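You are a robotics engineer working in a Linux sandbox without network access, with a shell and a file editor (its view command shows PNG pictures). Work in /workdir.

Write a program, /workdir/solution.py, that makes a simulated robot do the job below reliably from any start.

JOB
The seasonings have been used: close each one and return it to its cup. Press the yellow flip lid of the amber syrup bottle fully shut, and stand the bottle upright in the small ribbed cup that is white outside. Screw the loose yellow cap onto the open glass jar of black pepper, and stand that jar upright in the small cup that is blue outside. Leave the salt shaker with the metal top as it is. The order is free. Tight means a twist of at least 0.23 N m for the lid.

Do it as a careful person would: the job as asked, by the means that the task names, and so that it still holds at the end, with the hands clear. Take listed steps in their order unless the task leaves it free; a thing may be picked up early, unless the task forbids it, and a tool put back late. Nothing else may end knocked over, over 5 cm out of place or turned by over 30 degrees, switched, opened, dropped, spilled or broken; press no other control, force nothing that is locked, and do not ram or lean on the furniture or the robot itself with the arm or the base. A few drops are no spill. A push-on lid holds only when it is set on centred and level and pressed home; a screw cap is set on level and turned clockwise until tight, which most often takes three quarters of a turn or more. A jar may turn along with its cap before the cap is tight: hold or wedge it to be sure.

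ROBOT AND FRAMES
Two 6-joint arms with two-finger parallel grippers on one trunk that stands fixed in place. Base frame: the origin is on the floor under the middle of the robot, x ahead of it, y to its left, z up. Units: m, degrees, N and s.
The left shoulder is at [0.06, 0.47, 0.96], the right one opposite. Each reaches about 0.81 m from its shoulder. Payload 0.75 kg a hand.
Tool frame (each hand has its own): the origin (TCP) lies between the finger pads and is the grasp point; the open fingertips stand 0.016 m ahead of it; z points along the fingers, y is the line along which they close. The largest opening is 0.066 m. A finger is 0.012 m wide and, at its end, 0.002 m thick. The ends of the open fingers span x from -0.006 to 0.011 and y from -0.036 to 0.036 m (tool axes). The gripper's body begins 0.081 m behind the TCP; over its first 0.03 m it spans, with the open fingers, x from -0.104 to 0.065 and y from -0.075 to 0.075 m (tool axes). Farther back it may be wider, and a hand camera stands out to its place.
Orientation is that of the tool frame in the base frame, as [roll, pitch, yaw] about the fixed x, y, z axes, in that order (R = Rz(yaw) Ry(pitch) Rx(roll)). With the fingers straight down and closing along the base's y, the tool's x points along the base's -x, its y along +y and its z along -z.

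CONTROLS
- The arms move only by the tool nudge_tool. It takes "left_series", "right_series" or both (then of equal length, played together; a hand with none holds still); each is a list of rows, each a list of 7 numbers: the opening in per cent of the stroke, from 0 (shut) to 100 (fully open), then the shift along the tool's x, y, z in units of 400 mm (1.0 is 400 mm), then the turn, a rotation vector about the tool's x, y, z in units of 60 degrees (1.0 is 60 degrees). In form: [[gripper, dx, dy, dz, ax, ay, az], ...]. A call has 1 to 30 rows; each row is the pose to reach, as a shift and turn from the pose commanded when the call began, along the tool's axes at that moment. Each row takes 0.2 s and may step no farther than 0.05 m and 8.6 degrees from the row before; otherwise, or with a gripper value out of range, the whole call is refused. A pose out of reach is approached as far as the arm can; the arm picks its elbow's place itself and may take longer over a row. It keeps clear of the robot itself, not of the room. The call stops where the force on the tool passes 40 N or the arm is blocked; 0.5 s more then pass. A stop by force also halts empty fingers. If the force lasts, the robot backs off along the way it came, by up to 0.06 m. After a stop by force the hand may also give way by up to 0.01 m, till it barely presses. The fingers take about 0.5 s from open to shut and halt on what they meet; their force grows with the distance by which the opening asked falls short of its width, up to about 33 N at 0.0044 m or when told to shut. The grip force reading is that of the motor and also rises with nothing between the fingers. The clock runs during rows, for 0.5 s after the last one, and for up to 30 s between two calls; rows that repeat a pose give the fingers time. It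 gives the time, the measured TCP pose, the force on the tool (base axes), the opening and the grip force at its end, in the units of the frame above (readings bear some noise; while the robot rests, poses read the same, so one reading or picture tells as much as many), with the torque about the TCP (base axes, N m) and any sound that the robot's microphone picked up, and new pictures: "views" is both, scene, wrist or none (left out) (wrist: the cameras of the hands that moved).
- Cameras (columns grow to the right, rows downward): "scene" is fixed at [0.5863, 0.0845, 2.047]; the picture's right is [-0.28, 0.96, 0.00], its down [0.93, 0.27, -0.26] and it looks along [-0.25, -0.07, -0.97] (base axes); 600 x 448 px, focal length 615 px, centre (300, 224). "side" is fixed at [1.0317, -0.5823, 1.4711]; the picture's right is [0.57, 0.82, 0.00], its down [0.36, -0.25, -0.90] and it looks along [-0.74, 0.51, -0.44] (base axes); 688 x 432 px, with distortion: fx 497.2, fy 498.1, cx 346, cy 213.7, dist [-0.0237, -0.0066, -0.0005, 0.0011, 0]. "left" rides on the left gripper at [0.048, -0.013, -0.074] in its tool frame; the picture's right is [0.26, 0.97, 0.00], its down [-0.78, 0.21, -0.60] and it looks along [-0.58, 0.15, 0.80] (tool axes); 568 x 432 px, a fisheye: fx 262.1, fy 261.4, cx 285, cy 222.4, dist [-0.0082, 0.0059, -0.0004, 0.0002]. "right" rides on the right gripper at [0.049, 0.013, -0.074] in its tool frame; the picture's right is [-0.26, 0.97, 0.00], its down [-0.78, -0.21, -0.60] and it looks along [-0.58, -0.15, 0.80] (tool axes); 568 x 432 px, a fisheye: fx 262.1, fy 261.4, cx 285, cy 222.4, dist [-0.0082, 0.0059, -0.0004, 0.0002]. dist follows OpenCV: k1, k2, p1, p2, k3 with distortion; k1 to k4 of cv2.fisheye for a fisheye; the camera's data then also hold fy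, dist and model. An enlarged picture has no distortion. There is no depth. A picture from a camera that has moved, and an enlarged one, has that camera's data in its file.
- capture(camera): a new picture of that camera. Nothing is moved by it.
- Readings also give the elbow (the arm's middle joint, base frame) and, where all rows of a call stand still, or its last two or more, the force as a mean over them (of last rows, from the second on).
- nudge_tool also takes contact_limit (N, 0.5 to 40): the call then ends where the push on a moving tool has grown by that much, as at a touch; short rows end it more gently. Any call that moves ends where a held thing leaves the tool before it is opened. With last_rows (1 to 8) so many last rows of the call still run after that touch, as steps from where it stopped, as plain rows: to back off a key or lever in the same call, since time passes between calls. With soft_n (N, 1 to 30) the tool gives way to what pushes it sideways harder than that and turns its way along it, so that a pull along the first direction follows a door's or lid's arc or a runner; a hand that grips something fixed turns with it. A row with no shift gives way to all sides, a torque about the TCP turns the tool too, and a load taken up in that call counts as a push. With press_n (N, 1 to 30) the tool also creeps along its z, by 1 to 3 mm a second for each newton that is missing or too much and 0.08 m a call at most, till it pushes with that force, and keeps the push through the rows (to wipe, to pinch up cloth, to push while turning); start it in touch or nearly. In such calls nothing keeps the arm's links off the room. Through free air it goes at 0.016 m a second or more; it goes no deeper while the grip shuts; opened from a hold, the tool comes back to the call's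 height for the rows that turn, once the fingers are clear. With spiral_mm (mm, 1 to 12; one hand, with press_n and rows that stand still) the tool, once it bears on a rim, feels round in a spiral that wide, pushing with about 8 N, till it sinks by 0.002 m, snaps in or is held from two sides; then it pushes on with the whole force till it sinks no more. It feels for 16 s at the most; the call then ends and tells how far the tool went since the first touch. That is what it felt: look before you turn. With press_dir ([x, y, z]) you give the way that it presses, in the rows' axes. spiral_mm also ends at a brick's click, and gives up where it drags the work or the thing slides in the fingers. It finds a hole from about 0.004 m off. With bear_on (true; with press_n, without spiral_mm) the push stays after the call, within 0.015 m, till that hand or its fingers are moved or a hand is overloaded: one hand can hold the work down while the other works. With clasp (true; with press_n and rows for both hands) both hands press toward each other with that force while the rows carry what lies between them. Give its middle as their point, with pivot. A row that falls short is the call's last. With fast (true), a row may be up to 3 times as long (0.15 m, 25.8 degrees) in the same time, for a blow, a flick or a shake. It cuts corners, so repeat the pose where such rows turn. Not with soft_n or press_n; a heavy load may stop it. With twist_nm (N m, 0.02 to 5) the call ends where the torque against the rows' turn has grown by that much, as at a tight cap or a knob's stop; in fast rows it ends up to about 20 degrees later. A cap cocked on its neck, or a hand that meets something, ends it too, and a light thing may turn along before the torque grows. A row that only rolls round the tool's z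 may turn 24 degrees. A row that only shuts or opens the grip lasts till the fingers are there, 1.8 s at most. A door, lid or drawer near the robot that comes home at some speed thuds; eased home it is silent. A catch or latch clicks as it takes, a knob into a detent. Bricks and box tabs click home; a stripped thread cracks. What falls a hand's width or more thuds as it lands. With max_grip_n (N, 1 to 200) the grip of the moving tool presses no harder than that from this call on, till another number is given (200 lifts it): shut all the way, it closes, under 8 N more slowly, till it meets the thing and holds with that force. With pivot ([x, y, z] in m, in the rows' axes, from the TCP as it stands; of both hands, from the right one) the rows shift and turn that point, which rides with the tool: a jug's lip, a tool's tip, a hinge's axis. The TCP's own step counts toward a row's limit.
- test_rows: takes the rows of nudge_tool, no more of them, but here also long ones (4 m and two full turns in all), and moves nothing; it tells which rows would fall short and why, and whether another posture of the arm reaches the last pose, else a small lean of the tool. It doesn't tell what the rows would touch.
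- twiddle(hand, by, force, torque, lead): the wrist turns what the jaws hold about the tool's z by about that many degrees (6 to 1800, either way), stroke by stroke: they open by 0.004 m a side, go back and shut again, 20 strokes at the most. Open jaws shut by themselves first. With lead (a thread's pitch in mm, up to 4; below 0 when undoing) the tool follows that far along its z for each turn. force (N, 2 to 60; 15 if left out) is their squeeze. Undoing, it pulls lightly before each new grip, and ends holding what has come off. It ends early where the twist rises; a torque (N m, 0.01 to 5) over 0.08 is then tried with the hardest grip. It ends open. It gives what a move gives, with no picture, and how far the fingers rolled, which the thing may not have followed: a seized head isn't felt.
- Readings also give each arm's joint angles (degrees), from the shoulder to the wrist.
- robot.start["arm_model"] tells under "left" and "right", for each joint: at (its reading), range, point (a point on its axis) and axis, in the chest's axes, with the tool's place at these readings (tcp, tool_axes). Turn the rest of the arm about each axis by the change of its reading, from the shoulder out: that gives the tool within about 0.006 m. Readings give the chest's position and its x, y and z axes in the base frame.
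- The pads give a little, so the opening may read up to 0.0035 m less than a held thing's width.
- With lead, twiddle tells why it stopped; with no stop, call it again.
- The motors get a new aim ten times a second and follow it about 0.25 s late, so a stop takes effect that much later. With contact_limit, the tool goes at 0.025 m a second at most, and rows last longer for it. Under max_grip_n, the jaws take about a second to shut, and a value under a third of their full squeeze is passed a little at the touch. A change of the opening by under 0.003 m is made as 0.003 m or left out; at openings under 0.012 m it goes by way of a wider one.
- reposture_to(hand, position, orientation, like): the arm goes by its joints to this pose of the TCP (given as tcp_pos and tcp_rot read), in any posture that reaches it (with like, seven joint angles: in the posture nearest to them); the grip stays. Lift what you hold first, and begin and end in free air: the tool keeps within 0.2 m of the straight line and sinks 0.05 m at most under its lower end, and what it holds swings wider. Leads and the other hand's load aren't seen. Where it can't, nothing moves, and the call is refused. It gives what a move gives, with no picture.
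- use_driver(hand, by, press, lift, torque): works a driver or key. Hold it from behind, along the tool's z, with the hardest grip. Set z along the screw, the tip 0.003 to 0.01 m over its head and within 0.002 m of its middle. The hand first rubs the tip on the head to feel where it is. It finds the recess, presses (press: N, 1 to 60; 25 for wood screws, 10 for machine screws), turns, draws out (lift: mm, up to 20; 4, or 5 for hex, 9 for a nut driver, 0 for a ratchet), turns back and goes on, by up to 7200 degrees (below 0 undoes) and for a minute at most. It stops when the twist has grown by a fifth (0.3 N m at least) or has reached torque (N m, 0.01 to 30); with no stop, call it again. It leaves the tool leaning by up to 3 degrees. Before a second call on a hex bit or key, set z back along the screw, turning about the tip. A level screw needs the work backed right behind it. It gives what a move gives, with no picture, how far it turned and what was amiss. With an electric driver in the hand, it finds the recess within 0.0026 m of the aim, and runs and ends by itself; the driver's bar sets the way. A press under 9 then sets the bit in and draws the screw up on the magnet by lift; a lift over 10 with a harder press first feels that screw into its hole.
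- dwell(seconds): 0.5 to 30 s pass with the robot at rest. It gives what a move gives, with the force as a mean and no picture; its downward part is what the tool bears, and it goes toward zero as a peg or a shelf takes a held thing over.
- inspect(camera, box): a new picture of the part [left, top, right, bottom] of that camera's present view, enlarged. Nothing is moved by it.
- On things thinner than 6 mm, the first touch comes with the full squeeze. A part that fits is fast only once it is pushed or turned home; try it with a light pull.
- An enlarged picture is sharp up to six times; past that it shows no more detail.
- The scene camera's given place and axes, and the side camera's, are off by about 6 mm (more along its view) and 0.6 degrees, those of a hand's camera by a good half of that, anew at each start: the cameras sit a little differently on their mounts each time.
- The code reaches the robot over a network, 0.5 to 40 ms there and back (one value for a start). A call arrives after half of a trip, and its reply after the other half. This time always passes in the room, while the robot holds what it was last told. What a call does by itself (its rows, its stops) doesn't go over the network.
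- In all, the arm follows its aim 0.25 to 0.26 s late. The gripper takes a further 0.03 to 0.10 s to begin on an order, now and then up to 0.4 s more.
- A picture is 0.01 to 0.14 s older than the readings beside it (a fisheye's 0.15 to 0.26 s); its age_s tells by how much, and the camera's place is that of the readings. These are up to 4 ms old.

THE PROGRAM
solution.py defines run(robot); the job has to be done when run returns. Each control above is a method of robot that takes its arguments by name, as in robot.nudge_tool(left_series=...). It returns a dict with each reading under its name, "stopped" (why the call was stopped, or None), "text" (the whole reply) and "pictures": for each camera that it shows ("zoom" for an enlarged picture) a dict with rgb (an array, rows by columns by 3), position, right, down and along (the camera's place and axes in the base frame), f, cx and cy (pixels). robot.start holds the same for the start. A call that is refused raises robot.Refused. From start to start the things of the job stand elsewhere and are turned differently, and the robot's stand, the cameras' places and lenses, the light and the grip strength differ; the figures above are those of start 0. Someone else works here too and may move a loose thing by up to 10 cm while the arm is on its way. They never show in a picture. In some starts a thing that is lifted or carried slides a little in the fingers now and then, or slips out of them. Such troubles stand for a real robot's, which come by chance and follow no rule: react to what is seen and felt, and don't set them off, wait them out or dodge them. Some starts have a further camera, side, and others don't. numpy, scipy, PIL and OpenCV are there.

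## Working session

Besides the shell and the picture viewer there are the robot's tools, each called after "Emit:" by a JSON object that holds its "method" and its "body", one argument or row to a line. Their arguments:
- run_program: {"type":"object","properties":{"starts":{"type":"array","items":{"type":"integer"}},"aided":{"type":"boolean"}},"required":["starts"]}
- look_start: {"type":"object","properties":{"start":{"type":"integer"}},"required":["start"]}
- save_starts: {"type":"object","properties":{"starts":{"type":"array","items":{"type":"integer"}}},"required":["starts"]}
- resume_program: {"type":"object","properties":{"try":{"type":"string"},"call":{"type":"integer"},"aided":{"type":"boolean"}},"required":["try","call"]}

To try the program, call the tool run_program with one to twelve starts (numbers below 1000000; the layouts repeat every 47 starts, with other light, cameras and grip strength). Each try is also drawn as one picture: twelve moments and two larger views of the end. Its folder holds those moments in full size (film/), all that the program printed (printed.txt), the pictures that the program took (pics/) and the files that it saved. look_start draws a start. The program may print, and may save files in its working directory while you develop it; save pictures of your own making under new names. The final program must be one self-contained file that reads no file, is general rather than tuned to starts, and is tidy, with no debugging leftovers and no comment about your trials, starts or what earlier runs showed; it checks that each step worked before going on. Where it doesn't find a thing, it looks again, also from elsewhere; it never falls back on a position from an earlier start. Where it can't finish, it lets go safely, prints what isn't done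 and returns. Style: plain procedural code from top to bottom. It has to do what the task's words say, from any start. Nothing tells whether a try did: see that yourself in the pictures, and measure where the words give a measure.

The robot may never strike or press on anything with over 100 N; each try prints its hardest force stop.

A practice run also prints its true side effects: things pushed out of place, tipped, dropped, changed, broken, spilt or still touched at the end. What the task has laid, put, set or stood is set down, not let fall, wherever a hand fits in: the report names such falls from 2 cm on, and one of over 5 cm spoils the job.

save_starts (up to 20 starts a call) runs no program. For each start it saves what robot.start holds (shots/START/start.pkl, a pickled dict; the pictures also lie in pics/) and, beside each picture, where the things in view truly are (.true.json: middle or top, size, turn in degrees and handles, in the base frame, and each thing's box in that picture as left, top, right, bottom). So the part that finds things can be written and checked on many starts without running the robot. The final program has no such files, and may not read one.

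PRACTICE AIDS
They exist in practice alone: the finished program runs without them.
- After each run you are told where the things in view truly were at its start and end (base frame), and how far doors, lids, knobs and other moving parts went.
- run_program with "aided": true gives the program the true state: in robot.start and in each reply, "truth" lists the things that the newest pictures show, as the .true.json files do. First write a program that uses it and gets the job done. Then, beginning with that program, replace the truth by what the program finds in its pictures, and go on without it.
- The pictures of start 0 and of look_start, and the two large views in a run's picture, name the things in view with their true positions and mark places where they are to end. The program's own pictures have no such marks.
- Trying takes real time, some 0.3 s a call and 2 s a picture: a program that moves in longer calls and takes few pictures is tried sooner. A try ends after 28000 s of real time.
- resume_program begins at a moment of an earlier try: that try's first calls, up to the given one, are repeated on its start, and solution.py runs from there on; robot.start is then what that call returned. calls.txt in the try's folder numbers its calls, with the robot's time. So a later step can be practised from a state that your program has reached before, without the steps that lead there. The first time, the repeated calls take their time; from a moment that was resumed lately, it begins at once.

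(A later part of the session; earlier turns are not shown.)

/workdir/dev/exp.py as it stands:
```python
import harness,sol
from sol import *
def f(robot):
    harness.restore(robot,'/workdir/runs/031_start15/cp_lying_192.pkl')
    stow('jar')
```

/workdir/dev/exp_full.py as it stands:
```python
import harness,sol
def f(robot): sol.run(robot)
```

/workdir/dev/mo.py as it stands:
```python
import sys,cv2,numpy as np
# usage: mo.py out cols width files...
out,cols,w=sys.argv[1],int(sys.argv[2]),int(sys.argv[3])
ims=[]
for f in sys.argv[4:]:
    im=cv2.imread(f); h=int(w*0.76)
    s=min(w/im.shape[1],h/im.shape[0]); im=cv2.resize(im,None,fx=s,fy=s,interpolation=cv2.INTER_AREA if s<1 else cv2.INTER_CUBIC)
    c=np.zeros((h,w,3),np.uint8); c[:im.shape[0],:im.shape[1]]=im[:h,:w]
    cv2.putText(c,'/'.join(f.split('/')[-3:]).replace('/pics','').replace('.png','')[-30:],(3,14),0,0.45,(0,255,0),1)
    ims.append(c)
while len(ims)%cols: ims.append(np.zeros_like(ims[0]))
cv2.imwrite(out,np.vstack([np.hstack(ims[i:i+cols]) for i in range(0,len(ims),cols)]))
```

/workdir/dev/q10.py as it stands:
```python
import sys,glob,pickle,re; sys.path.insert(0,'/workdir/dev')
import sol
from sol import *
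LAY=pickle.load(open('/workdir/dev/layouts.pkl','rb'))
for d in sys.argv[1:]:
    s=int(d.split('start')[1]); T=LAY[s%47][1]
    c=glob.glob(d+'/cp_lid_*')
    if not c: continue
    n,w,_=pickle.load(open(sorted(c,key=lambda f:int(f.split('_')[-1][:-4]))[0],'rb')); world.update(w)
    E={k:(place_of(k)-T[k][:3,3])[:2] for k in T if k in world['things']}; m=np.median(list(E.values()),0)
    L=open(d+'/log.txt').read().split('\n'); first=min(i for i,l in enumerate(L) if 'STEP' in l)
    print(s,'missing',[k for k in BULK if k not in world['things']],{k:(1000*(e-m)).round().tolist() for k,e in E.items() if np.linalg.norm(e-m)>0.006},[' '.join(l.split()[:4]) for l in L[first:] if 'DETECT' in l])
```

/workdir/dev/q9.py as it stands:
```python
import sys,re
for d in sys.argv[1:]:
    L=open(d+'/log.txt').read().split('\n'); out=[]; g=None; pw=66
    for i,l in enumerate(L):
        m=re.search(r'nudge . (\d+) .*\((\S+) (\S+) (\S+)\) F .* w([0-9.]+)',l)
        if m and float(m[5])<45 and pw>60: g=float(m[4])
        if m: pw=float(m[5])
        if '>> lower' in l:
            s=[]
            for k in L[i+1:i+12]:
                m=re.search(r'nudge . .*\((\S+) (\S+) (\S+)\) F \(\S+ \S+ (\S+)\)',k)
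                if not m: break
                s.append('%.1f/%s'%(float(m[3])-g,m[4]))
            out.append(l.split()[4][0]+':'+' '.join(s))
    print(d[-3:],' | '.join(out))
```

```bash
cd /workdir; grep -v '^  ' runs/034_start15/log.txt | head -40 | cut -c1-210 | sed 's/| err.*ja(/ja(/'
```

```text
[193] LOOK 193 scene bottle .86/.4 lid .54/.7 blue .87/1.0 cap .90/.6 jar .51/.8 white .59/.4 shaker .26/.5 ja(-44.9 -2.5)  HELD jar(1 -1 -1) tilt 90/9
[193] >> stand_up jar
[193] >> reach_round right cap 1 30
[194] nudge r 24  (504.3 -148.8 1045.1) F (-15 -14 -8) Mz 0.01 j6 43 w66.0 
[195] nudge r 9  (457.2 -3.6 964.5) F (-8 -14 -1) Mz -0.1 j6 59 w66.0 
[196] LOOK 196 right right .97/1.0 cap .97/.5 jar .10/.5 ja(-45.0 -2.6)  HELD jar(1 -1 -1) tilt 90/90 HELD cap(-2 0 -1) tilt 91/90
[197] nudge r 3  (461.7 -3.7 961.1) F (-15 -22 -3) Mz -0.17 j6 58 w66.0 
[198] LOOK 198 right right .97/1.0 cap .95/.5 jar .18/.4 ja(-45.0 -2.6)  HELD jar(1 -1 -1) tilt 90/90 HELD cap(-2 0 -1) tilt 91/90
[199] nudge r 5  (473.4 -1.5 933.3) F (-2 -1 7) Mz -0.01 j6 58 w65.8 
[200] nudge r 3  (475.7 -2.0 940.5) F (-17 -24 -5) Mz 0.15 j6 59 w66.0 
[201] nudge r 3  (475.7 -4.2 937.4) F (1 1 4) Mz -0.05 j6 60 w66.0 
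[202] nudge r 3  (475.0 -3.2 940.0) F (-8 -11 -1) Mz 0.01 j6 60 w66.0 
[203] LOOK 203 right right .95/.7 cap .82/.5 jar .23/.3 ja(-45.0 -2.6)  HELD jar(1 -1 -1) tilt 90/90 HELD cap(-2 0 -1) tilt 91/90
[204] nudge r 1 max_grip_n=4 (475.0 -2.9 940.1) F (-8 -10 -1) Mz -0.02 j6 60 w66.0 
[205] nudge r 7  (474.5 -2.0 933.7) F (-10 -12 0) Mz -0.01 j6 60 w40.3 
[206] nudge r 24  (416.4 -26.1 995.4) F (15 24 2) Mz -0.13 j6 62 w36.0 
[207] nudge r 13  (377.1 -40.6 1026.2) F (11 21 4) Mz -0.11 j6 66 w36.0 
[208] nudge r 8 press_n=3 (376.2 -40.3 1007.1) F (8 18 2) Mz -0.12 j6 68 w36.0 
[209] nudge r 1 max_grip_n=200 (375.6 -40.5 1004.7) F (10 18 2) Mz -0.14 j6 69 w35.5 
[210] nudge r 3  (375.6 -40.8 1010.8) F (3 5 -4) Mz 0.09 j6 69 w65.5 heard: thud, thud
[211] nudge r 7  (355.7 -45.0 1059.7) F (1 -2 -8) Mz 0.1 j6 68 w65.5 
[212] nudge r 5  (355.0 -43.9 1060.7) F (-7 -16 -8) Mz 0.1 j6 68 w65.5 
[213] nudge r 5  (356.4 -42.3 1043.7) F (-0 -2 2) Mz 0.02 j6 68 w65.5 
[214] LOOK 214 right right .95/1.0 cap .00/1.0 jar .02/.5 white .62/.6 blue .82/.3 ja(-20.5 67.5)  HELD jar(-24 69 944) tilt 0/90
[214] Traceback (most recent call last):
sol.Trouble: the jar is not where it was
```

```bash
cd /workdir; ls runs/034_start15/film; python dev/mo.py /tmp/m.png 3 500 $(ls runs/034_start15/film/* | sed -n '6,11p')
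```

```text
00_318s.png
01_318s.png
02_335s.png
03_335s.png
04_335s.png
05_351s.png
06_351s.png
07_374s.png
08_374s.png
09_374s.png
10_386s.png
11_386s.png
```

View /tmp/m.png

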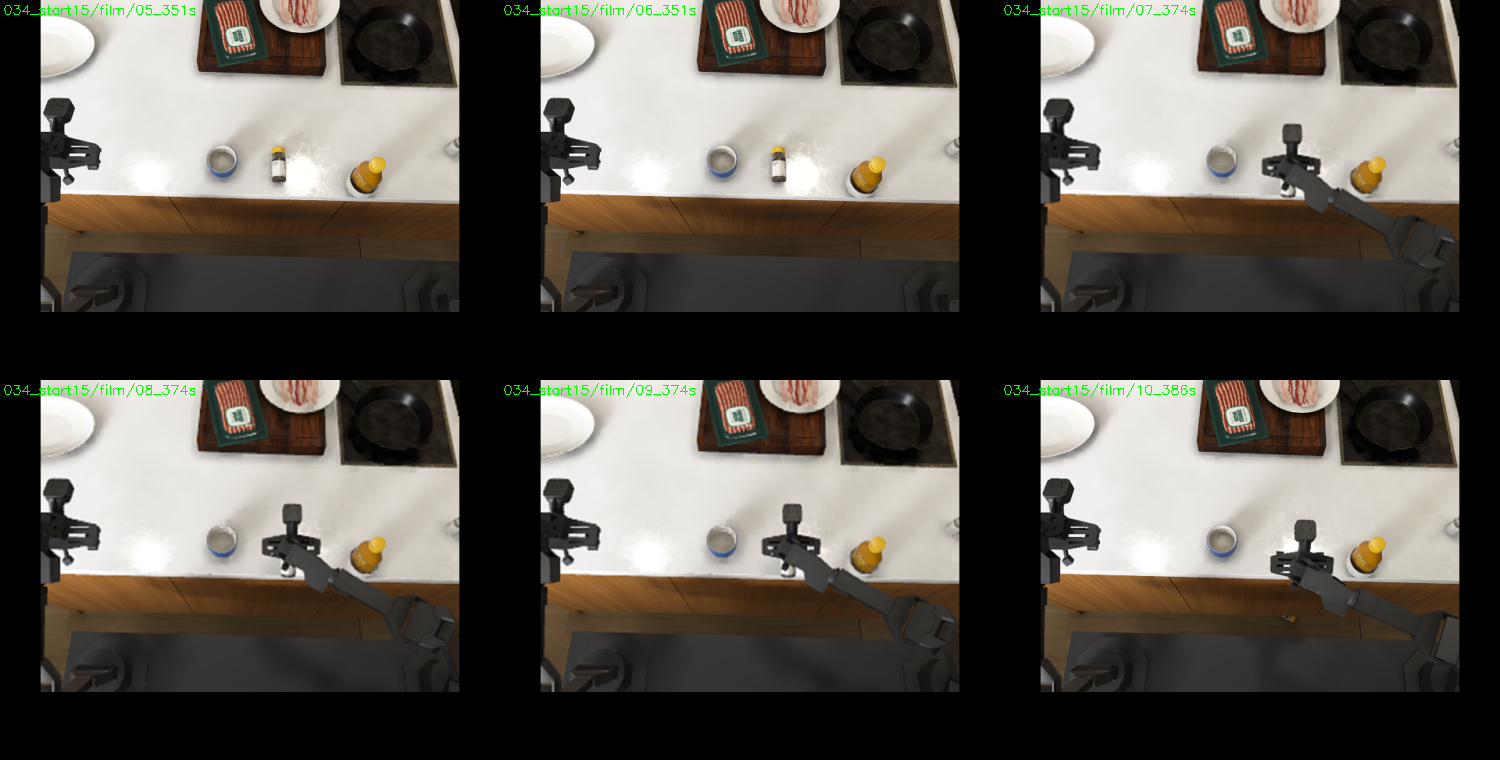

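```bash
cd /workdir; cp dev/exp_full.py dev/exp.py; cat > dev/pr.sh <<'EOF'
#!/bin/bash
cd /workdir; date
for d in runs/$1_*; do p=$(cat $d/printed.txt | tr '\n' ';' | cut -c1-400); [ -n "$p" ] && echo "== $d: $p"; done
python dev/q10.py runs/$1_* | grep -v "missing \[\] {} \[\]" | cut -c1-300; grep -c look_on runs/$1_*/log.txt | grep -v ':0'; python dev/q9.py runs/$1_*
EOF
```

```text
(no output)
```

Emit:
{"method": "run_program", "body": {
  "starts": [111,112,115,116,118,119,120,121,122,123,126,127]
}}

```text
start 111: the program ran to its end; ended at 382 s after 222 calls; force stops 2, the hardest at 40 N; side effects: ramekin was pushed out of place; picture: runs/035_start111/film.png
truly, at the start (base frame, m): cane syrup bottle flip lid middle [0.542, -0.241, 1.102], turned to 80.0 degrees (shut 0.0, open 150.0); cane syrup bottle middle [0.541, -0.26, 0.998], turned -2.0 degrees; fat dish top [0.474, -0.352, 0.923], turned 78.0 degrees; spice jar middle [0.448, -0.077, 0.965], turned 131.0 degrees; ramekin top [0.396, 0.238, 0.923], turned -52.0 degrees; ramekin middle [0.396, 0.238, 0.938], turned -52.0 degrees; drippings dish middle [0.474, -0.352, 0.938], turned 78.0 degrees; salt shaker middle [0.45, -0.547, 0.959], turned -90.0 degrees
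truly, at the end (base frame, m): cane syrup bottle flip lid middle [0.476, -0.353, 1.094], turned to -0.0 degrees (shut 0.0, open 150.0); cane syrup bottle middle [0.476, -0.352, 1.006], turned -13.0 degrees; fat dish top [0.474, -0.352, 0.923], turned 78.0 degrees; spice jar middle [0.382, 0.207, 0.965], turned -177.0 degrees; ramekin top [0.493, 0.329, 0.923], turned -42.0 degrees; salt shaker middle [0.45, -0.547, 0.959], turned -90.0 degrees; drippings dish middle [0.474, -0.352, 0.938], turned 78.0 degrees; lid middle [0.382, 0.207, 1.01], turned 14.0 degrees; ramekin middle [0.493, 0.329, 0.938], turned -42.0 degrees
truly, parts that move: cane syrup bottle flip lid turns from 0 (shut) to 150 (open) degrees: 80 at the start, -0 to 80 on the way, -0 at the end
Starting afresh: the jar has slipped
Starting afresh: the left arm was stopped: stopped in row 5 (left hand): the force on the tool passed its limit at 40 N (the readings are from after the stop); the commanded pose is now the measured one
Starting afresh: the left arm was stopped: stopped in row 4 (left hand): the force on the tool passed its limit at 40 N (the readings are from after the stop); the commanded pose is now the measured one
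Starting afresh: the jar does not come to stand
Not done: the jar is not in the blue cup

start 112: the program ran to its end; ended at 334 s after 207 calls; force stops 0; side effects: none; picture: runs/035_start112/film.png
truly, at the start (base frame, m): cane syrup bottle flip lid middle [0.385, -0.139, 1.102], turned to 80.0 degrees (shut 0.0, open 150.0); cane syrup bottle middle [0.387, -0.12, 0.998], turned 175.0 degrees; fat dish top [0.402, -0.29, 0.923], turned 159.0 degrees; spice jar middle [0.484, 0.089, 0.965], turned 35.0 degrees; ramekin top [0.459, 0.317, 0.923], turned 36.0 degrees; salt shaker middle [0.45, -0.433, 0.959], turned -90.0 degrees; drippings dish middle [0.402, -0.29, 0.938], turned 159.0 degrees; ramekin middle [0.459, 0.317, 0.938], turned 36.0 degrees; lid middle [0.45, 0.157, 0.924], turned -90.0 degrees
truly, at the end (base frame, m): cane syrup bottle flip lid middle [0.404, -0.29, 1.094], turned to -0.0 degrees (shut 0.0, open 150.0); cane syrup bottle middle [0.404, -0.29, 1.006], turned 155.0 degrees; fat dish top [0.402, -0.29, 0.923], turned 159.0 degrees; spice jar middle [0.458, 0.319, 0.973], turned 50.0 degrees; ramekin top [0.459, 0.317, 0.923], turned 36.0 degrees; lid middle [0.458, 0.319, 1.018], turned 4.0 degrees; salt shaker middle [0.45, -0.433, 0.959], turned -90.0 degrees; ramekin middle [0.459, 0.317, 0.938], turned 36.0 degrees; drippings dish middle [0.402, -0.29, 0.938], turned 159.0 degrees
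truly, parts that move: cane syrup bottle flip lid turns from 0 (shut) to 150 (open) degrees: 80 at the start, -0 to 80 on the way, -0 at the end

start 115: the program ran to its end; ended at 345 s after 203 calls; force stops 0; side effects: none; picture: runs/035_start115/film.png
truly, at the start (base frame, m): cane syrup bottle flip lid middle [0.425, -0.047, 1.102], turned to 80.0 degrees (shut 0.0, open 150.0); cane syrup bottle middle [0.414, -0.062, 0.998], turned -36.0 degrees; fat dish top [0.547, -0.295, 0.923], turned -64.0 degrees; spice jar middle [0.367, 0.025, 0.965], turned 121.0 degrees; ramekin top [0.508, 0.341, 0.923], turned -31.0 degrees; salt shaker middle [0.45, -0.448, 0.959], turned -90.0 degrees; ramekin middle [0.508, 0.341, 0.938], turned -31.0 degrees; drippings dish middle [0.547, -0.295, 0.938], turned -64.0 degrees; lid middle [0.45, 0.142, 0.924], turned -90.0 degrees
truly, at the end (base frame, m): cane syrup bottle flip lid middle [0.582, -0.278, 1.099], turned to 143.2 degrees (shut 0.0, open 150.0); cane syrup bottle middle [0.549, -0.293, 1.006], turned -65.0 degrees; fat dish top [0.547, -0.295, 0.923], turned -65.0 degrees; spice jar middle [0.511, 0.34, 0.973], turned 158.0 degrees; ramekin top [0.508, 0.341, 0.923], turned -31.0 degrees; salt shaker middle [0.45, -0.448, 0.959], turned -90.0 degrees; lid middle [0.511, 0.34, 1.018], turned 30.0 degrees; ramekin middle [0.508, 0.341, 0.938], turned -31.0 degrees; drippings dish middle [0.547, -0.295, 0.938], turned -65.0 degrees
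truly, parts that move: cane syrup bottle flip lid turns from 0 (shut) to 150 (open) degrees: 80 at the start, 80 to 143.2 on the way, 143.2 at the end

start 116: the program ran to its end; ended at 353 s after 213 calls; force stops 0; side effects: none; picture: runs/035_start116/film.png
truly, at the start (base frame, m): cane syrup bottle flip lid middle [0.5, 0.024, 1.102], turned to 80.0 degrees (shut 0.0, open 150.0); cane syrup bottle middle [0.506, 0.006, 0.998], turned 19.0 degrees; fat dish top [0.576, -0.256, 0.923], turned -72.0 degrees; spice jar middle [0.407, -0.037, 0.965], turned -22.0 degrees; ramekin top [0.462, 0.385, 0.923], turned -136.0 degrees; ramekin middle [0.462, 0.385, 0.938], turned -136.0 degrees; salt shaker middle [0.5, -0.405, 0.959], turned -90.0 degrees; drippings dish middle [0.576, -0.256, 0.938], turned -72.0 degrees; lid middle [0.5, 0.185, 0.924], turned -90.0 degrees
truly, at the end (base frame, m): cane syrup bottle flip lid middle [0.577, -0.256, 1.094], turned to -0.0 degrees (shut 0.0, open 150.0); cane syrup bottle middle [0.577, -0.255, 1.006], turned -22.0 degrees; fat dish top [0.576, -0.256, 0.923], turned -72.0 degrees; spice jar middle [0.463, 0.384, 0.973], turned 22.0 degrees; ramekin top [0.462, 0.385, 0.923], turned -136.0 degrees; lid middle [0.463, 0.384, 1.018], turned 30.0 degrees; ramekin middle [0.462, 0.385, 0.938], turned -136.0 degrees; salt shaker middle [0.5, -0.405, 0.959], turned -90.0 degrees; drippings dish middle [0.576, -0.256, 0.938], turned -72.0 degrees
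truly, parts that move: cane syrup bottle flip lid turns from 0 (shut) to 150 (open) degrees: 80 at the start, -0 to 80 on the way, -0 at the end; disposer button slides from 0 (shut) to 6 (open) mm: -0 at the start, -0 to -0 on the way, -0 at the end

start 118: the program ran to its end; ended at 741 s after 371 calls; force stops 0; side effects: none; picture: runs/035_start118/film.png
truly, at the start (base frame, m): cane syrup bottle flip lid middle [0.479, -0.022, 1.102], turned to 80.0 degrees (shut 0.0, open 150.0); cane syrup bottle middle [0.483, -0.041, 0.998], turned 12.0 degrees; fat dish top [0.609, -0.157, 0.923], turned -105.0 degrees; spice jar middle [0.494, 0.033, 0.965], turned 137.0 degrees; ramekin top [0.435, 0.381, 0.923], turned 140.0 degrees; ramekin middle [0.435, 0.381, 0.938], turned 140.0 degrees; salt shaker middle [0.611, -0.35, 0.959], turned -90.0 degrees
truly, at the end (base frame, m): cane syrup bottle flip lid middle [0.483, -0.041, 1.086], turned to -0.0 degrees (shut 0.0, open 150.0); cane syrup bottle middle [0.483, -0.041, 0.998], turned 12.0 degrees; fat dish top [0.609, -0.157, 0.923], turned -105.0 degrees; spice jar middle [0.436, 0.382, 0.973], turned 176.0 degrees; ramekin top [0.435, 0.381, 0.923], turned 140.0 degrees; lid middle [0.436, 0.382, 1.018], turned -9.0 degrees; ramekin middle [0.435, 0.381, 0.938], turned 140.0 degrees; salt shaker middle [0.611, -0.35, 0.959], turned -90.0 degrees
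truly, parts that move: cane syrup bottle flip lid turns from 0 (shut) to 150 (open) degrees: 80 at the start, -0 to 80 on the way, -0 at the end
Starting afresh: the white cup cannot be found
Starting afresh: the white cup cannot be found
Starting afresh: the white cup cannot be found
Starting afresh: the white cup cannot be found
Not done: the bottle is not in the white cup

start 119: the program ran to its end; ended at 348 s after 217 calls; force stops 0; side effects: none; picture: runs/035_start119/film.png
truly, at the start (base frame, m): cane syrup bottle flip lid middle [0.553, -0.246, 1.102], turned to 80.0 degrees (shut 0.0, open 150.0); cane syrup bottle middle [0.542, -0.231, 0.998], turned -144.0 degrees; fat dish top [0.42, -0.396, 0.923], turned 178.0 degrees; spice jar middle [0.422, -0.04, 0.965], turned 30.0 degrees; ramekin top [0.528, 0.219, 0.923], turned -35.0 degrees; drippings dish middle [0.42, -0.396, 0.938], turned 178.0 degrees; salt shaker middle [0.5, -0.575, 0.959], turned -90.0 degrees; ramekin middle [0.528, 0.219, 0.938], turned -35.0 degrees
truly, at the end (base frame, m): cane syrup bottle flip lid middle [0.421, -0.395, 1.094], turned to -0.0 degrees (shut 0.0, open 150.0); cane syrup bottle middle [0.421, -0.396, 1.006], turned -158.0 degrees; fat dish top [0.42, -0.396, 0.923], turned 178.0 degrees; spice jar middle [0.53, 0.218, 0.973], turned 44.0 degrees; ramekin top [0.528, 0.219, 0.923], turned -35.0 degrees; drippings dish middle [0.42, -0.396, 0.938], turned 178.0 degrees; salt shaker middle [0.5, -0.575, 0.959], turned -90.0 degrees; lid middle [0.53, 0.218, 1.018], turned 8.0 degrees; ramekin middle [0.528, 0.219, 0.938], turned -35.0 degrees
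truly, parts that move: cane syrup bottle flip lid turns from 0 (shut) to 150 (open) degrees: 80 at the start, -0 to 80 on the way, -0 at the end

start 120: the program ran to its end; ended at 384 s after 246 calls; force stops 0; side effects: none; picture: runs/035_start120/film.png
truly, at the start (base frame, m): cane syrup bottle flip lid middle [0.53, -0.056, 1.102], turned to 80.0 degrees (shut 0.0, open 150.0); cane syrup bottle middle [0.523, -0.039, 0.998], turned -157.0 degrees; fat dish top [0.376, -0.175, 0.923], turned -102.0 degrees; spice jar middle [0.397, 0.108, 0.965], turned -121.0 degrees; ramekin top [0.47, 0.29, 0.923], turned -158.0 degrees; salt shaker middle [0.407, -0.4, 0.959], turned -90.0 degrees; ramekin middle [0.47, 0.29, 0.938], turned -158.0 degrees; lid middle [0.407, 0.19, 0.924], turned -90.0 degrees; drippings dish middle [0.376, -0.175, 0.938], turned -102.0 degrees
truly, at the end (base frame, m): cane syrup bottle flip lid middle [0.378, -0.174, 1.094], turned to -0.0 degrees (shut 0.0, open 150.0); cane syrup bottle middle [0.378, -0.174, 1.006], turned -157.0 degrees; fat dish top [0.377, -0.175, 0.923], turned -102.0 degrees; spice jar middle [0.473, 0.29, 0.973], turned -96.0 degrees; ramekin top [0.47, 0.29, 0.923], turned -158.0 degrees; salt shaker middle [0.407, -0.4, 0.959], turned -90.0 degrees; lid middle [0.473, 0.29, 1.018], turned 72.0 degrees; ramekin middle [0.47, 0.29, 0.938], turned -158.0 degrees; drippings dish middle [0.377, -0.175, 0.938], turned -102.0 degrees
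truly, parts that move: cane syrup bottle flip lid turns from 0 (shut) to 150 (open) degrees: 80 at the start, -0 to 80 on the way, -0 at the end

start 121: the program ran to its end; ended at 337 s after 205 calls; force stops 0; side effects: none; picture: runs/035_start121/film.png
truly, at the start (base frame, m): cane syrup bottle flip lid middle [0.504, -0.159, 1.102], turned to 80.0 degrees (shut 0.0, open 150.0); cane syrup bottle middle [0.49, -0.146, 0.998], turned -133.0 degrees; fat dish top [0.347, -0.39, 0.923], turned -60.0 degrees; spice jar middle [0.454, -0.061, 0.965], turned 154.0 degrees; ramekin top [0.41, 0.312, 0.923], turned 129.0 degrees; drippings dish middle [0.347, -0.39, 0.938], turned -60.0 degrees; salt shaker middle [0.45, -0.481, 0.959], turned -90.0 degrees; ramekin middle [0.41, 0.312, 0.938], turned 129.0 degrees
truly, at the end (base frame, m): cane syrup bottle flip lid middle [0.346, -0.385, 1.094], turned to -0.0 degrees (shut 0.0, open 150.0); cane syrup bottle middle [0.346, -0.386, 1.006], turned -154.0 degrees; fat dish top [0.347, -0.39, 0.923], turned -60.0 degrees; spice jar middle [0.414, 0.311, 0.973], turned -163.0 degrees; ramekin top [0.41, 0.312, 0.923], turned 129.0 degrees; lid middle [0.414, 0.311, 1.018], turned 26.0 degrees; salt shaker middle [0.45, -0.481, 0.959], turned -90.0 degrees; drippings dish middle [0.347, -0.39, 0.938], turned -60.0 degrees; ramekin middle [0.41, 0.312, 0.938], turned 129.0 degrees
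truly, parts that move: cane syrup bottle flip lid turns from 0 (shut) to 150 (open) degrees: 80 at the start, -0 to 80 on the way, -0 at the end

start 122: the program ran to its end; ended at 305 s after 179 calls; force stops 0; side effects: none; picture: runs/035_start122/film.png
truly, at the start (base frame, m): cane syrup bottle flip lid middle [0.482, -0.074, 1.102], turned to 80.0 degrees (shut 0.0, open 150.0); cane syrup bottle middle [0.476, -0.092, 0.998], turned -19.0 degrees; fat dish top [0.38, -0.329, 0.923], turned 168.0 degrees; spice jar middle [0.332, 0.08, 0.965], turned 37.0 degrees; ramekin top [0.381, 0.198, 0.923], turned 58.0 degrees; drippings dish middle [0.38, -0.329, 0.938], turned 168.0 degrees; salt shaker middle [0.485, -0.4, 0.959], turned -90.0 degrees; ramekin middle [0.381, 0.198, 0.938], turned 58.0 degrees; lid middle [0.485, 0.19, 0.924], turned -90.0 degrees
truly, at the end (base frame, m): cane syrup bottle flip lid middle [0.38, -0.328, 1.094], turned to -0.0 degrees (shut 0.0, open 150.0); cane syrup bottle middle [0.381, -0.328, 1.006], turned -38.0 degrees; fat dish top [0.38, -0.329, 0.923], turned 168.0 degrees; spice jar middle [0.38, 0.198, 0.973], turned 53.0 degrees; ramekin top [0.381, 0.198, 0.923], turned 58.0 degrees; salt shaker middle [0.485, -0.4, 0.959], turned -90.0 degrees; drippings dish middle [0.38, -0.329, 0.938], turned 168.0 degrees; lid middle [0.38, 0.198, 1.018], turned -25.0 degrees; ramekin middle [0.381, 0.198, 0.938], turned 58.0 degrees
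truly, parts that move: cane syrup bottle flip lid turns from 0 (shut) to 150 (open) degrees: 80 at the start, -0 to 80 on the way, -0 at the end

start 123: the program ran to its end; ended at 323 s after 198 calls; force stops 0; side effects: none; picture: runs/035_start123/film.png
truly, at the start (base frame, m): cane syrup bottle flip lid middle [0.508, -0.1, 1.102], turned to 80.0 degrees (shut 0.0, open 150.0); cane syrup bottle middle [0.492, -0.09, 0.998], turned -122.0 degrees; fat dish top [0.526, -0.218, 0.923], turned 111.0 degrees; spice jar middle [0.409, 0.128, 0.965], turned 136.0 degrees; ramekin top [0.567, 0.356, 0.923], turned -154.0 degrees; salt shaker middle [0.5, -0.401, 0.959], turned -90.0 degrees; ramekin middle [0.567, 0.356, 0.938], turned -154.0 degrees; drippings dish middle [0.526, -0.218, 0.938], turned 111.0 degrees; lid middle [0.5, 0.189, 0.924], turned -90.0 degrees
truly, at the end (base frame, m): cane syrup bottle flip lid middle [0.527, -0.217, 1.094], turned to -0.0 degrees (shut 0.0, open 150.0); cane syrup bottle middle [0.527, -0.218, 1.006], turned -134.0 degrees; fat dish top [0.526, -0.218, 0.923], turned 111.0 degrees; spice jar middle [0.566, 0.356, 0.973], turned 167.0 degrees; ramekin top [0.567, 0.356, 0.923], turned -154.0 degrees; salt shaker middle [0.5, -0.401, 0.959], turned -90.0 degrees; lid middle [0.566, 0.356, 1.018], turned 28.0 degrees; ramekin middle [0.567, 0.356, 0.938], turned -154.0 degrees; drippings dish middle [0.526, -0.218, 0.938], turned 111.0 degrees
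truly, parts that move: cane syrup bottle flip lid turns from 0 (shut) to 150 (open) degrees: 80 at the start, -0 to 80 on the way, -0 at the end

start 126: the program ran to its end; ended at 338 s after 204 calls; force stops 0; side effects: none; picture: runs/035_start126/film.png
truly, at the start (base frame, m): cane syrup bottle flip lid middle [0.408, -0.076, 1.102], turned to 80.0 degrees (shut 0.0, open 150.0); cane syrup bottle middle [0.415, -0.058, 0.998], turned 160.0 degrees; fat dish top [0.387, -0.269, 0.923], turned 1.0 degrees; spice jar middle [0.467, 0.081, 0.965], turned 105.0 degrees; ramekin top [0.412, 0.317, 0.923], turned -155.0 degrees; salt shaker middle [0.391, -0.4, 0.959], turned -90.0 degrees; ramekin middle [0.412, 0.317, 0.938], turned -155.0 degrees; drippings dish middle [0.387, -0.269, 0.938], turned 1.0 degrees; lid middle [0.391, 0.19, 0.924], turned -90.0 degrees
truly, at the end (base frame, m): cane syrup bottle flip lid middle [0.388, -0.266, 1.094], turned to -0.0 degrees (shut 0.0, open 150.0); cane syrup bottle middle [0.388, -0.267, 1.006], turned 142.0 degrees; fat dish top [0.387, -0.269, 0.923], turned 1.0 degrees; spice jar middle [0.414, 0.316, 0.973], turned 126.0 degrees; ramekin top [0.412, 0.317, 0.923], turned -155.0 degrees; lid middle [0.414, 0.316, 1.018], turned 54.0 degrees; salt shaker middle [0.391, -0.4, 0.959], turned -90.0 degrees; ramekin middle [0.412, 0.317, 0.938], turned -155.0 degrees; drippings dish middle [0.387, -0.269, 0.938], turned 1.0 degrees
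truly, parts that move: cane syrup bottle flip lid turns from 0 (shut) to 150 (open) degrees: 80 at the start, -0 to 80 on the way, -0 at the end

start 127: the program ran to its end; ended at 335 s after 205 calls; force stops 0; side effects: none; picture: runs/035_start127/film.png
truly, at the start (base frame, m): cane syrup bottle flip lid middle [0.321, -0.013, 1.102], turned to 80.0 degrees (shut 0.0, open 150.0); cane syrup bottle middle [0.339, -0.008, 0.998], turned 105.0 degrees; fat dish top [0.345, -0.193, 0.923], turned -85.0 degrees; spice jar middle [0.484, 0.091, 0.965], turned -10.0 degrees; ramekin top [0.452, 0.287, 0.923], turned 178.0 degrees; salt shaker middle [0.45, -0.386, 0.959], turned -90.0 degrees; ramekin middle [0.452, 0.287, 0.938], turned 178.0 degrees; drippings dish middle [0.345, -0.193, 0.938], turned -85.0 degrees; lid middle [0.45, 0.204, 0.924], turned -90.0 degrees; disposer button middle [0.628, -0.642, 0.933], slid to -0.0 (shut 0.0, open 0.006)
truly, at the end (base frame, m): cane syrup bottle flip lid middle [0.345, -0.192, 1.094], turned to -0.0 degrees (shut 0.0, open 150.0); cane syrup bottle middle [0.345, -0.192, 1.006], turned 90.0 degrees; fat dish top [0.345, -0.193, 0.923], turned -85.0 degrees; spice jar middle [0.453, 0.29, 0.973], turned 14.0 degrees; ramekin top [0.452, 0.287, 0.923], turned 178.0 degrees; salt shaker middle [0.45, -0.386, 0.959], turned -90.0 degrees; lid middle [0.453, 0.29, 1.018], turned 86.0 degrees; ramekin middle [0.452, 0.287, 0.938], turned 178.0 degrees; drippings dish middle [0.345, -0.193, 0.938], turned -85.0 degrees; disposer button middle [0.628, -0.642, 0.933], slid to -0.0 (shut 0.0, open 0.006); soap pump middle [0.634, -0.762, 1.053], slid to -0.0 (shut 0.0, open 0.014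)
truly, parts that move: cane syrup bottle flip lid turns from 0 (shut) to 150 (open) degrees: 80 at the start, -0 to 80 on the way, -0 at the end; disposer button slides from 0 (shut) to 6 (open) mm: -0 at the start, -0 to -0 on the way, -0 at the end; soap pump slides from 0 (shut) to 14 (open) mm: -0 at the start, -0 to -0 on the way, -0 at the end; soap spout collar turns from 0 (shut) to 60 (open) degrees: 0 at the start, 0 to 0 on the way, 0 at the end
```

```bash
bash /workdir/dev/pr.sh 035
```

```text
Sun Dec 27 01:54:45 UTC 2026
== runs/035_start111: Starting afresh: the jar has slipped;Starting afresh: the left arm was stopped: stopped in row 5 (left hand): the force on the tool passed its limit at 40 N (the readings are from after the stop); the commanded pose is now the measured one;Starting afresh: the left arm was stopped: stopped in row 4 (left hand): the force on the tool passed its limit at 40 N (the readings are from after the stop); 
== runs/035_start118: Starting afresh: the white cup cannot be found;Starting afresh: the white cup cannot be found;Starting afresh: the white cup cannot be found;Starting afresh: the white cup cannot be found;Not done: the bottle is not in the white cup;
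111 missing [] {} ['[184] DETECT blue cup', '[189] DETECT blue cup']
115 missing [] {'shaker': [4.0, -8.0]} []
118 missing ['white cup'] {} ['[75] DETECT white cup', '[95] DETECT white cup', '[115] DETECT white cup', '[135] DETECT white cup', '[155] DETECT white cup', '[175] DETECT white cup', '[195] DETECT white cup', '[215] DETECT white cup']
119 missing [] {} ['[52] DETECT shaker False', '[57] DETECT shaker False']
121 missing [] {} ['[67] DETECT shaker False', '[68] DETECT shaker False', '[83] DETECT shaker False', '[172] DETECT shaker False', '[187] DETECT shaker False', '[191] DETECT shaker False', '[195] DETECT shaker False', '[203] DETECT shaker False']
111 b:12.9/5 7.8/10 7.8/15 | j:9.0/2 0.1/9 0.1/8 | j:30.9/33 30.8/9 31.0/10 31.0/9 30.9/9 30.8/11 30.8/12 | j:34.6/2 31.0/8 30.9/10
112 b:15.3/4 8.1/7 8.0/9 | j:7.6/5 0.0/13 0.0/13 | j:10.0/3 7.4/8 7.4/10
115 b:16.4/2 7.2/5 7.2/6 | j:3.7/6 0.8/8 0.8/9 | j:14.1/6 5.7/11 5.7/12
116 b:18.8/5 13.3/5 8.0/5 8.0/7 | j:7.4/6 0.2/8 0.1/9 | j:13.5/5 7.1/7 7.0/8
118 j:6.9/6 1.5/9 1.4/7 | j:11.7/5 6.7/8 6.6/8
119 b:13.7/4 7.3/5 7.3/2 | j:6.2/6 -0.3/10 -0.3/12 | j:13.2/6 5.6/13 5.3/15
120 b:12.3/5 7.7/5 4.6/6 4.5/5 | j:8.7/6 -0.2/13 -0.2/14 | j:13.3/6 7.2/10 7.2/11
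121 b:16.6/3 7.3/6 7.1/8 | j:7.3/5 -1.0/8 -1.0/7 | j:13.7/7 7.4/12 7.3/12
122 b:13.8/5 7.3/13 7.0/14 | j:15.0/6 9.2/10 9.1/8
123 b:13.7/2 7.6/8 7.5/7 | j:6.2/6 0.2/11 0.2/10 | j:8.2/6 7.4/4
126 b:17.4/4 7.4/9 7.4/9 | j:6.6/6 2.1/12 2.1/12 | j:14.6/6 8.3/12 8.3/11
127 b:15.6/-1 10.0/12 10.3/15 | j:10.6/2 1.6/10 1.6/9 | j:28.1/7 25.6/9 25.6/8
```

```bash
cd /workdir; grep -v '^  ' runs/035_start115/log.txt | sed -n '/STEP lid/,/>> grasp/p' | cut -c1-190; ls runs/035_start115/o_0[23]*; python dev/mo.py /tmp/m.png 2 700 $(ls runs/035_start115/o_0[23]*right.jpg | head -4)
```

```text
[21] STEP lid
[21] CHECKPOINT lid_21
[22] LOOK 22 scene bottle .75/.9 lid .03/.8 blue .89/1.0 cap .97/1.0 jar .45/1.0 white .76/1.0 shaker .52/1.0 | err  
[23] nudge r 24  (385.1 -106.9 1152.0) F (-10 -11 -9) Mz 0.06 j6 3 w65.9 
[24] LOOK 24 right right .82/1.0 jar .64/.9 white .68/.4 bottle .87/.6 lid .29/1.0 cap .95/1.0 | err  
[25] nudge r 3  (385.1 -104.9 1151.4) F (-4 -1 -3) Mz -0.02 j6 3 w0.0 
[26] nudge r 3  (388.0 -102.7 1145.0) F (4 6 9) Mz -0.01 j6 3 w0.0 
[27] LOOK 27 right right .73/1.0 bottle .88/.6 lid .39/.6 cap .93/1.0 jar .58/.9 white .50/.3 | err  
[28] nudge r 6  (389.1 -103.9 1114.9) F (14 13 8) Mz 0.05 j6 3 w0.0 
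[29] nudge r 3  (386.1 -103.5 1117.6) F (-7 -5 -9) Mz -0.05 j6 3 w0.0 
[30] nudge r 25  (418.2 -62.3 1113.2) F (1 0 7) Mz 0.05 j6 3 w0.0 
[31] nudge r 8 press_n=8 (419.0 -59.0 1103.0) F (12 12 18) Mz 0.05 j6 3 w0.0 
[32] nudge r 8 press_n=14 (418.8 -58.4 1102.9) F (11 10 23) Mz -0.02 j6 3 w0.0 
[33] nudge r 8 press_n=20 (415.1 -55.8 1102.7) F (12 12 31) Mz 0.05 j6 4 w0.0 
[34] nudge r 7  (413.0 -61.1 1104.6) F (-13 -11 -4) Mz -0.05 j6 4 w0.0 
[35] nudge r 6  (420.5 -62.4 1116.6) F (-1 -0 -4) Mz 0.06 j6 4 w0.0 
[36] nudge r 5  (420.2 -61.1 1124.7) F (5 5 -3) Mz -0.02 j6 3 w0.0 
[37] nudge r 3  (419.8 -61.1 1124.7) F (4 6 1) Mz -0.04 j6 3 w65.9 
[37] >> measure_lid right
[38] LOOK 38 right right .81/1.0 bottle .90/.7 cap .96/1.0 jar .68/.6 | err  
[38] LOOK 38 right right .81/1.0 bottle .85/.5 lid .73/.8 cap .97/1.0 jar .66/.6 | err  
[38]    = -10.416298892577805
[38] STEP bottle
[38] CHECKPOINT bottle_38
[39] LOOK 39 scene bottle .55/.3 blue .89/1.0 cap .96/1.0 jar .47/1.0 white .76/1.0 shaker .51/1.0 | err  
[39] >> move_to bottle
[40] nudge l 2  (348.4 469.7 1173.3) F (-9 -1 -11) Mz 0.06 j6 -1 w65.9 
[40] >> grasp right bottle 49 50
runs/035_start115/o_022_scene.jpg
runs/035_start115/o_024_right.jpg
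runs/035_start115/o_027_right.jpg
runs/035_start115/o_038_right.jpg
runs/035_start115/o_039_scene.jpg
```

View /tmp/m.png

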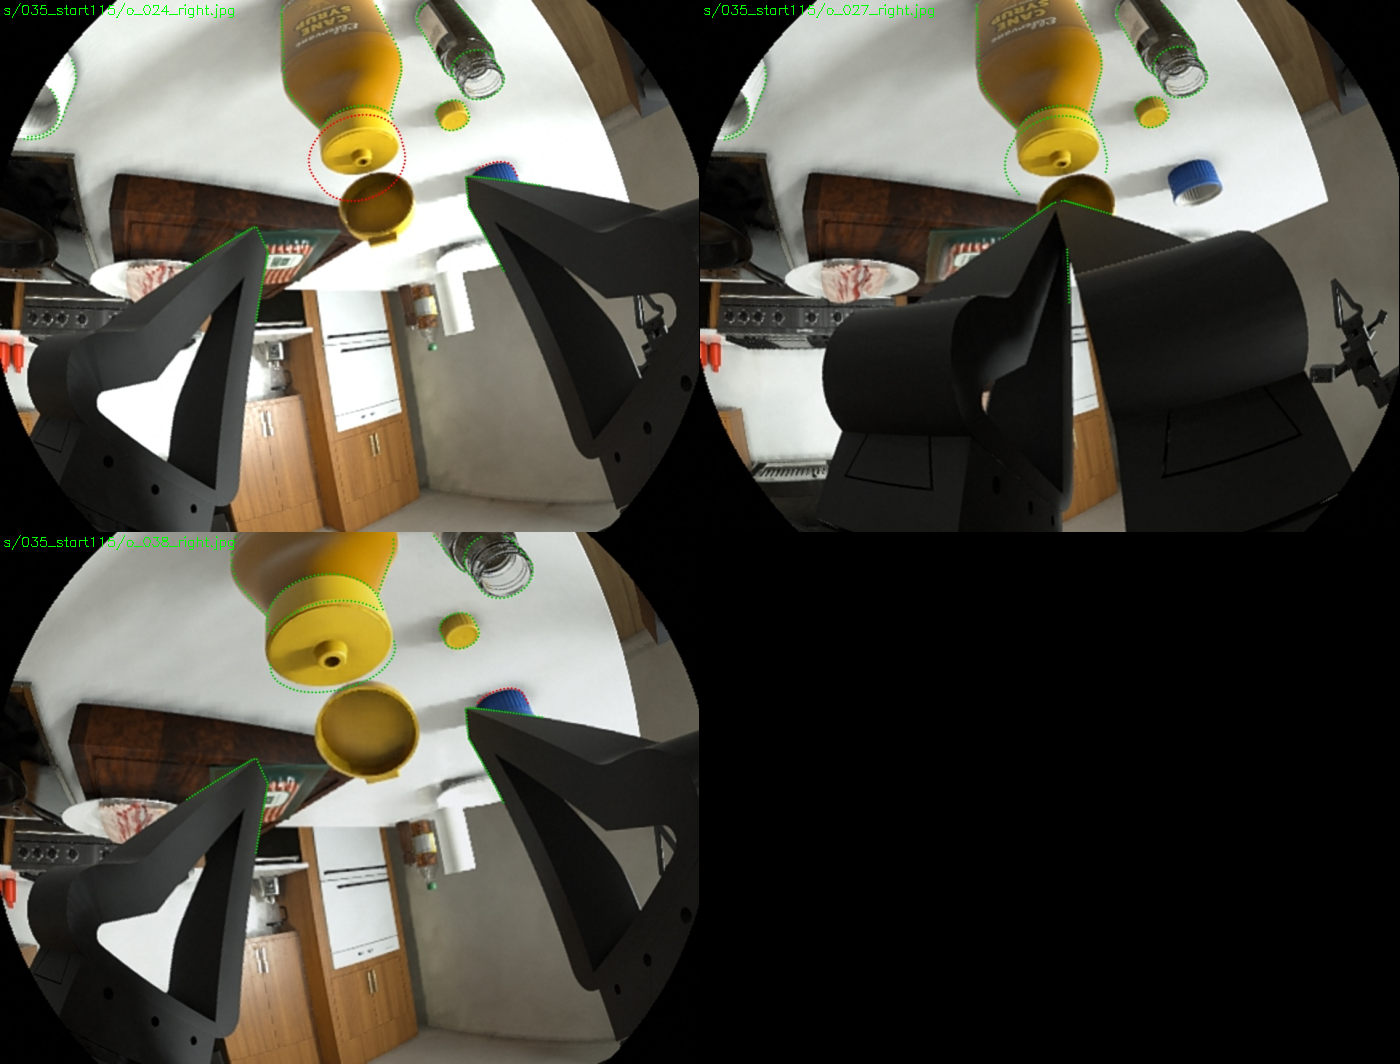

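```bash
cd /workdir; grep -v '^  ' runs/035_start111/log.txt | sed -n '/STEP jar/,$p' | cut -c1-170 | sed 's/| err *//' | head -48; grep -A6 'DETECT white' runs/035_start118/log.txt | head -16 | cut -c1-200; python dev/mo.py /tmp/m.png 3 520 runs/035_start118/o_005_scene.jpg $(ls runs/035_start118/o_0[01]*right.jpg | head -3) $(ls runs/035_start118/o_0[34]*right.jpg | sed -n '3,4p')
```

```text
[171] STEP jar
[171] CHECKPOINT jar_171
[172] LOOK 172 scene bottle .82/.4 lid .52/.8 blue .88/1.0 cap .94/1.0 jar .27/.3 white .79/.6 shaker .43/.6 
[172] >> move_to jar
[172] >> grasp left jar -63 30
[172] >> reach_round left jar -63 30
[173] nudge l 22  (332.5 173.6 1029.5) F (1 -1 7) Mz -0.04 j6 -29 w65.9 
[174] LOOK 174 left left .95/1.0 bottle .67/.7 lid .77/.5 blue .72/1.0 cap .98/1.0 jar .58/.7 white .47/.6 
[175] nudge l 6  (340.8 160.9 1003.5) F (0 0 7) Mz -0.05 j6 -30 w65.9 
[176] LOOK 176 left left .96/1.0 bottle .60/.6 lid .79/.5 blue .77/.7 cap .98/1.0 jar .56/.7 white .41/.5 
[177] nudge l 6  (344.6 149.0 982.9) F (1 -0 7) Mz -0.11 j6 -30 w65.9 
[178] LOOK 178 left left .97/1.0 bottle .59/.5 lid .74/.5 blue .78/.6 cap .96/1.0 jar .49/.7 white .41/.5 
[179] nudge l 7  (344.6 148.3 982.7) F (3 -2 6) Mz -0.07 j6 -31 w42.0 
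[180] nudge l 5  (342.9 148.2 996.5) F (0 -1 -11) Mz 0.04 j6 -30 w42.0 
[181] nudge l 3  (344.3 147.8 1002.2) F (-5 4 -9) Mz 0.06 j6 -30 w42.0 
[182] LOOK 182 left left .93/.5 blue .77/.6 cap .91/.9 jar .53/.5 
[182] >> hover left jar 4
[183] nudge l 20  (391.2 234.8 1059.4) F (-10 6 -3) Mz 0.01 j6 -3 w37.6 
[184] LOOK 184 left left .89/.4 blue .06/.7 cap .58/.6 jar .33/.6 
[184] DETECT blue cup True  0.3s 
[185] LOOK 185 scene bottle .83/.4 lid .51/.8 white .79/.6 shaker .49/.6 
[185] >> hover left jar 4
[186] nudge l 5  (443.7 276.3 1059.4) F (-14 4 -1) Mz 0.0 j6 -2 w37.6 
[187] LOOK 187 left left .89/.4 white .52/.4 blue .05/.6 cap .66/.6 jar .23/.6 
[187] PRINT Starting afresh: the jar has slipped
[187] >> free_hands
[187] >> park left jar
[187] >> set_down left jar
[187] >> hover left jar 1
[188] nudge l 14  (361.4 208.3 1017.5) F (7 -13 25) Mz 0.12 j6 -1 w37.6 
[189] LOOK 189 left left .74/.3 blue .13/1.0 cap .44/.6 jar .45/.6 
[189] DETECT blue cup True  0.3s 
[190] LOOK 190 scene bottle .83/.4 lid .50/.8 blue .84/1.0 white .77/.6 shaker .47/.6 
[191] nudge l 7  (358.6 214.8 1016.5) F (-5 7 -3) Mz 0.01 j6 -1 w37.4 stops so far: 1, the hardest at 40 N | stopped in row 5 (left hand): the force on the tool passed it
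[191] PRINT Starting afresh: the left arm was stopped: stopped in row 5 (left hand): the force on the tool passed its limit at 40 N (the readings are from after the stop)
[191] >> free_hands
[191] >> park left jar
[191] >> set_down left jar
[191] >> hover left jar 1
[192] nudge l 4  (368.2 211.5 1016.5) F (-15 5 12) Mz 0.0 j6 -2 w37.4 stops so far: 1, the hardest at 40 N
[193] LOOK 193 left left .87/.4 blue .79/1.0 cap .53/.6 jar .47/.5 
[194] LOOK 194 scene bottle .84/.4 lid .45/.7 blue .84/.9 white .79/.6 shaker .48/.6 
[195] nudge l 5  (369.5 211.7 1015.7) F (-14 1 31) Mz 0.16 j6 -1 w37.4 stops so far: 1, the hardest at 40 N
[196] nudge l 5  (374.0 216.1 1014.2) F (1 -1 2) Mz 0.0 j6 -1 w38.0 stops so far: 2, the hardest at 40 N | stopped in row 4 (left hand): the force on the tool passed its 
[196] PRINT Starting afresh: the left arm was stopped: stopped in row 4 (left hand): the force on the tool passed its limit at 40 N (the readings are from after the stop)
[196] >> free_hands
[196] >> park left jar
[196] >> set_down left jar
[21] DETECT white cup False  10.5s 
      ?white cup@.484,.340,0 .25/.7 .27/.6 .28/.8 
      ?white cup@.687,.667,0 .18/.8 .21/1.0 
      ?white cup@.480,.315,0 .25/.7 .26/.7 .27/.9 
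      ?white cup@.653,.216,0 .35/.4 .25/.9 .23/.9 .21/.3 
      ?white cup@.478,.304,0 .25/.7 .26/.6 .27/1.0 .20/.4 
      ?white cup@.716,.580,0 .15/.3 .24/1.0 
--
[41] DETECT white cup False  21.9s 
      ?white cup@.687,.667,0 .18/.8 .17/.8 .19/1.0 .14/1.0 
      ?white cup@.560,.240,0 .20/.7 .18/1.0 .17/1.0 .34/.3 .14/.4 .16/1.0 .20/1.0 .19/.6 .27/.4 .18/1.0 
      ?white cup@.480,.317,0 .26/.7 .27/.7 .27/.9 .35/.6 .25/.5 .29/.3 .34/.7 .24/1.0 
      ?white cup@.653,.216,0 .36/.4 .26/.9 .23/.9 .25/.3 .21/.8 .22/.9 .22/.9 .14/.3 .14/.9 
      ?white cup@.478,.304,0 .26/.7 .26/.7 .28/1.0 .21/.4 .28/.6 .18/.5 .29/.3 .32/.7 .29/1.0 
      ?white cup@.720,.580,0 .15/.3 .22/1.0 .13/1.0 .16/1.0 .18/.5 
--
```

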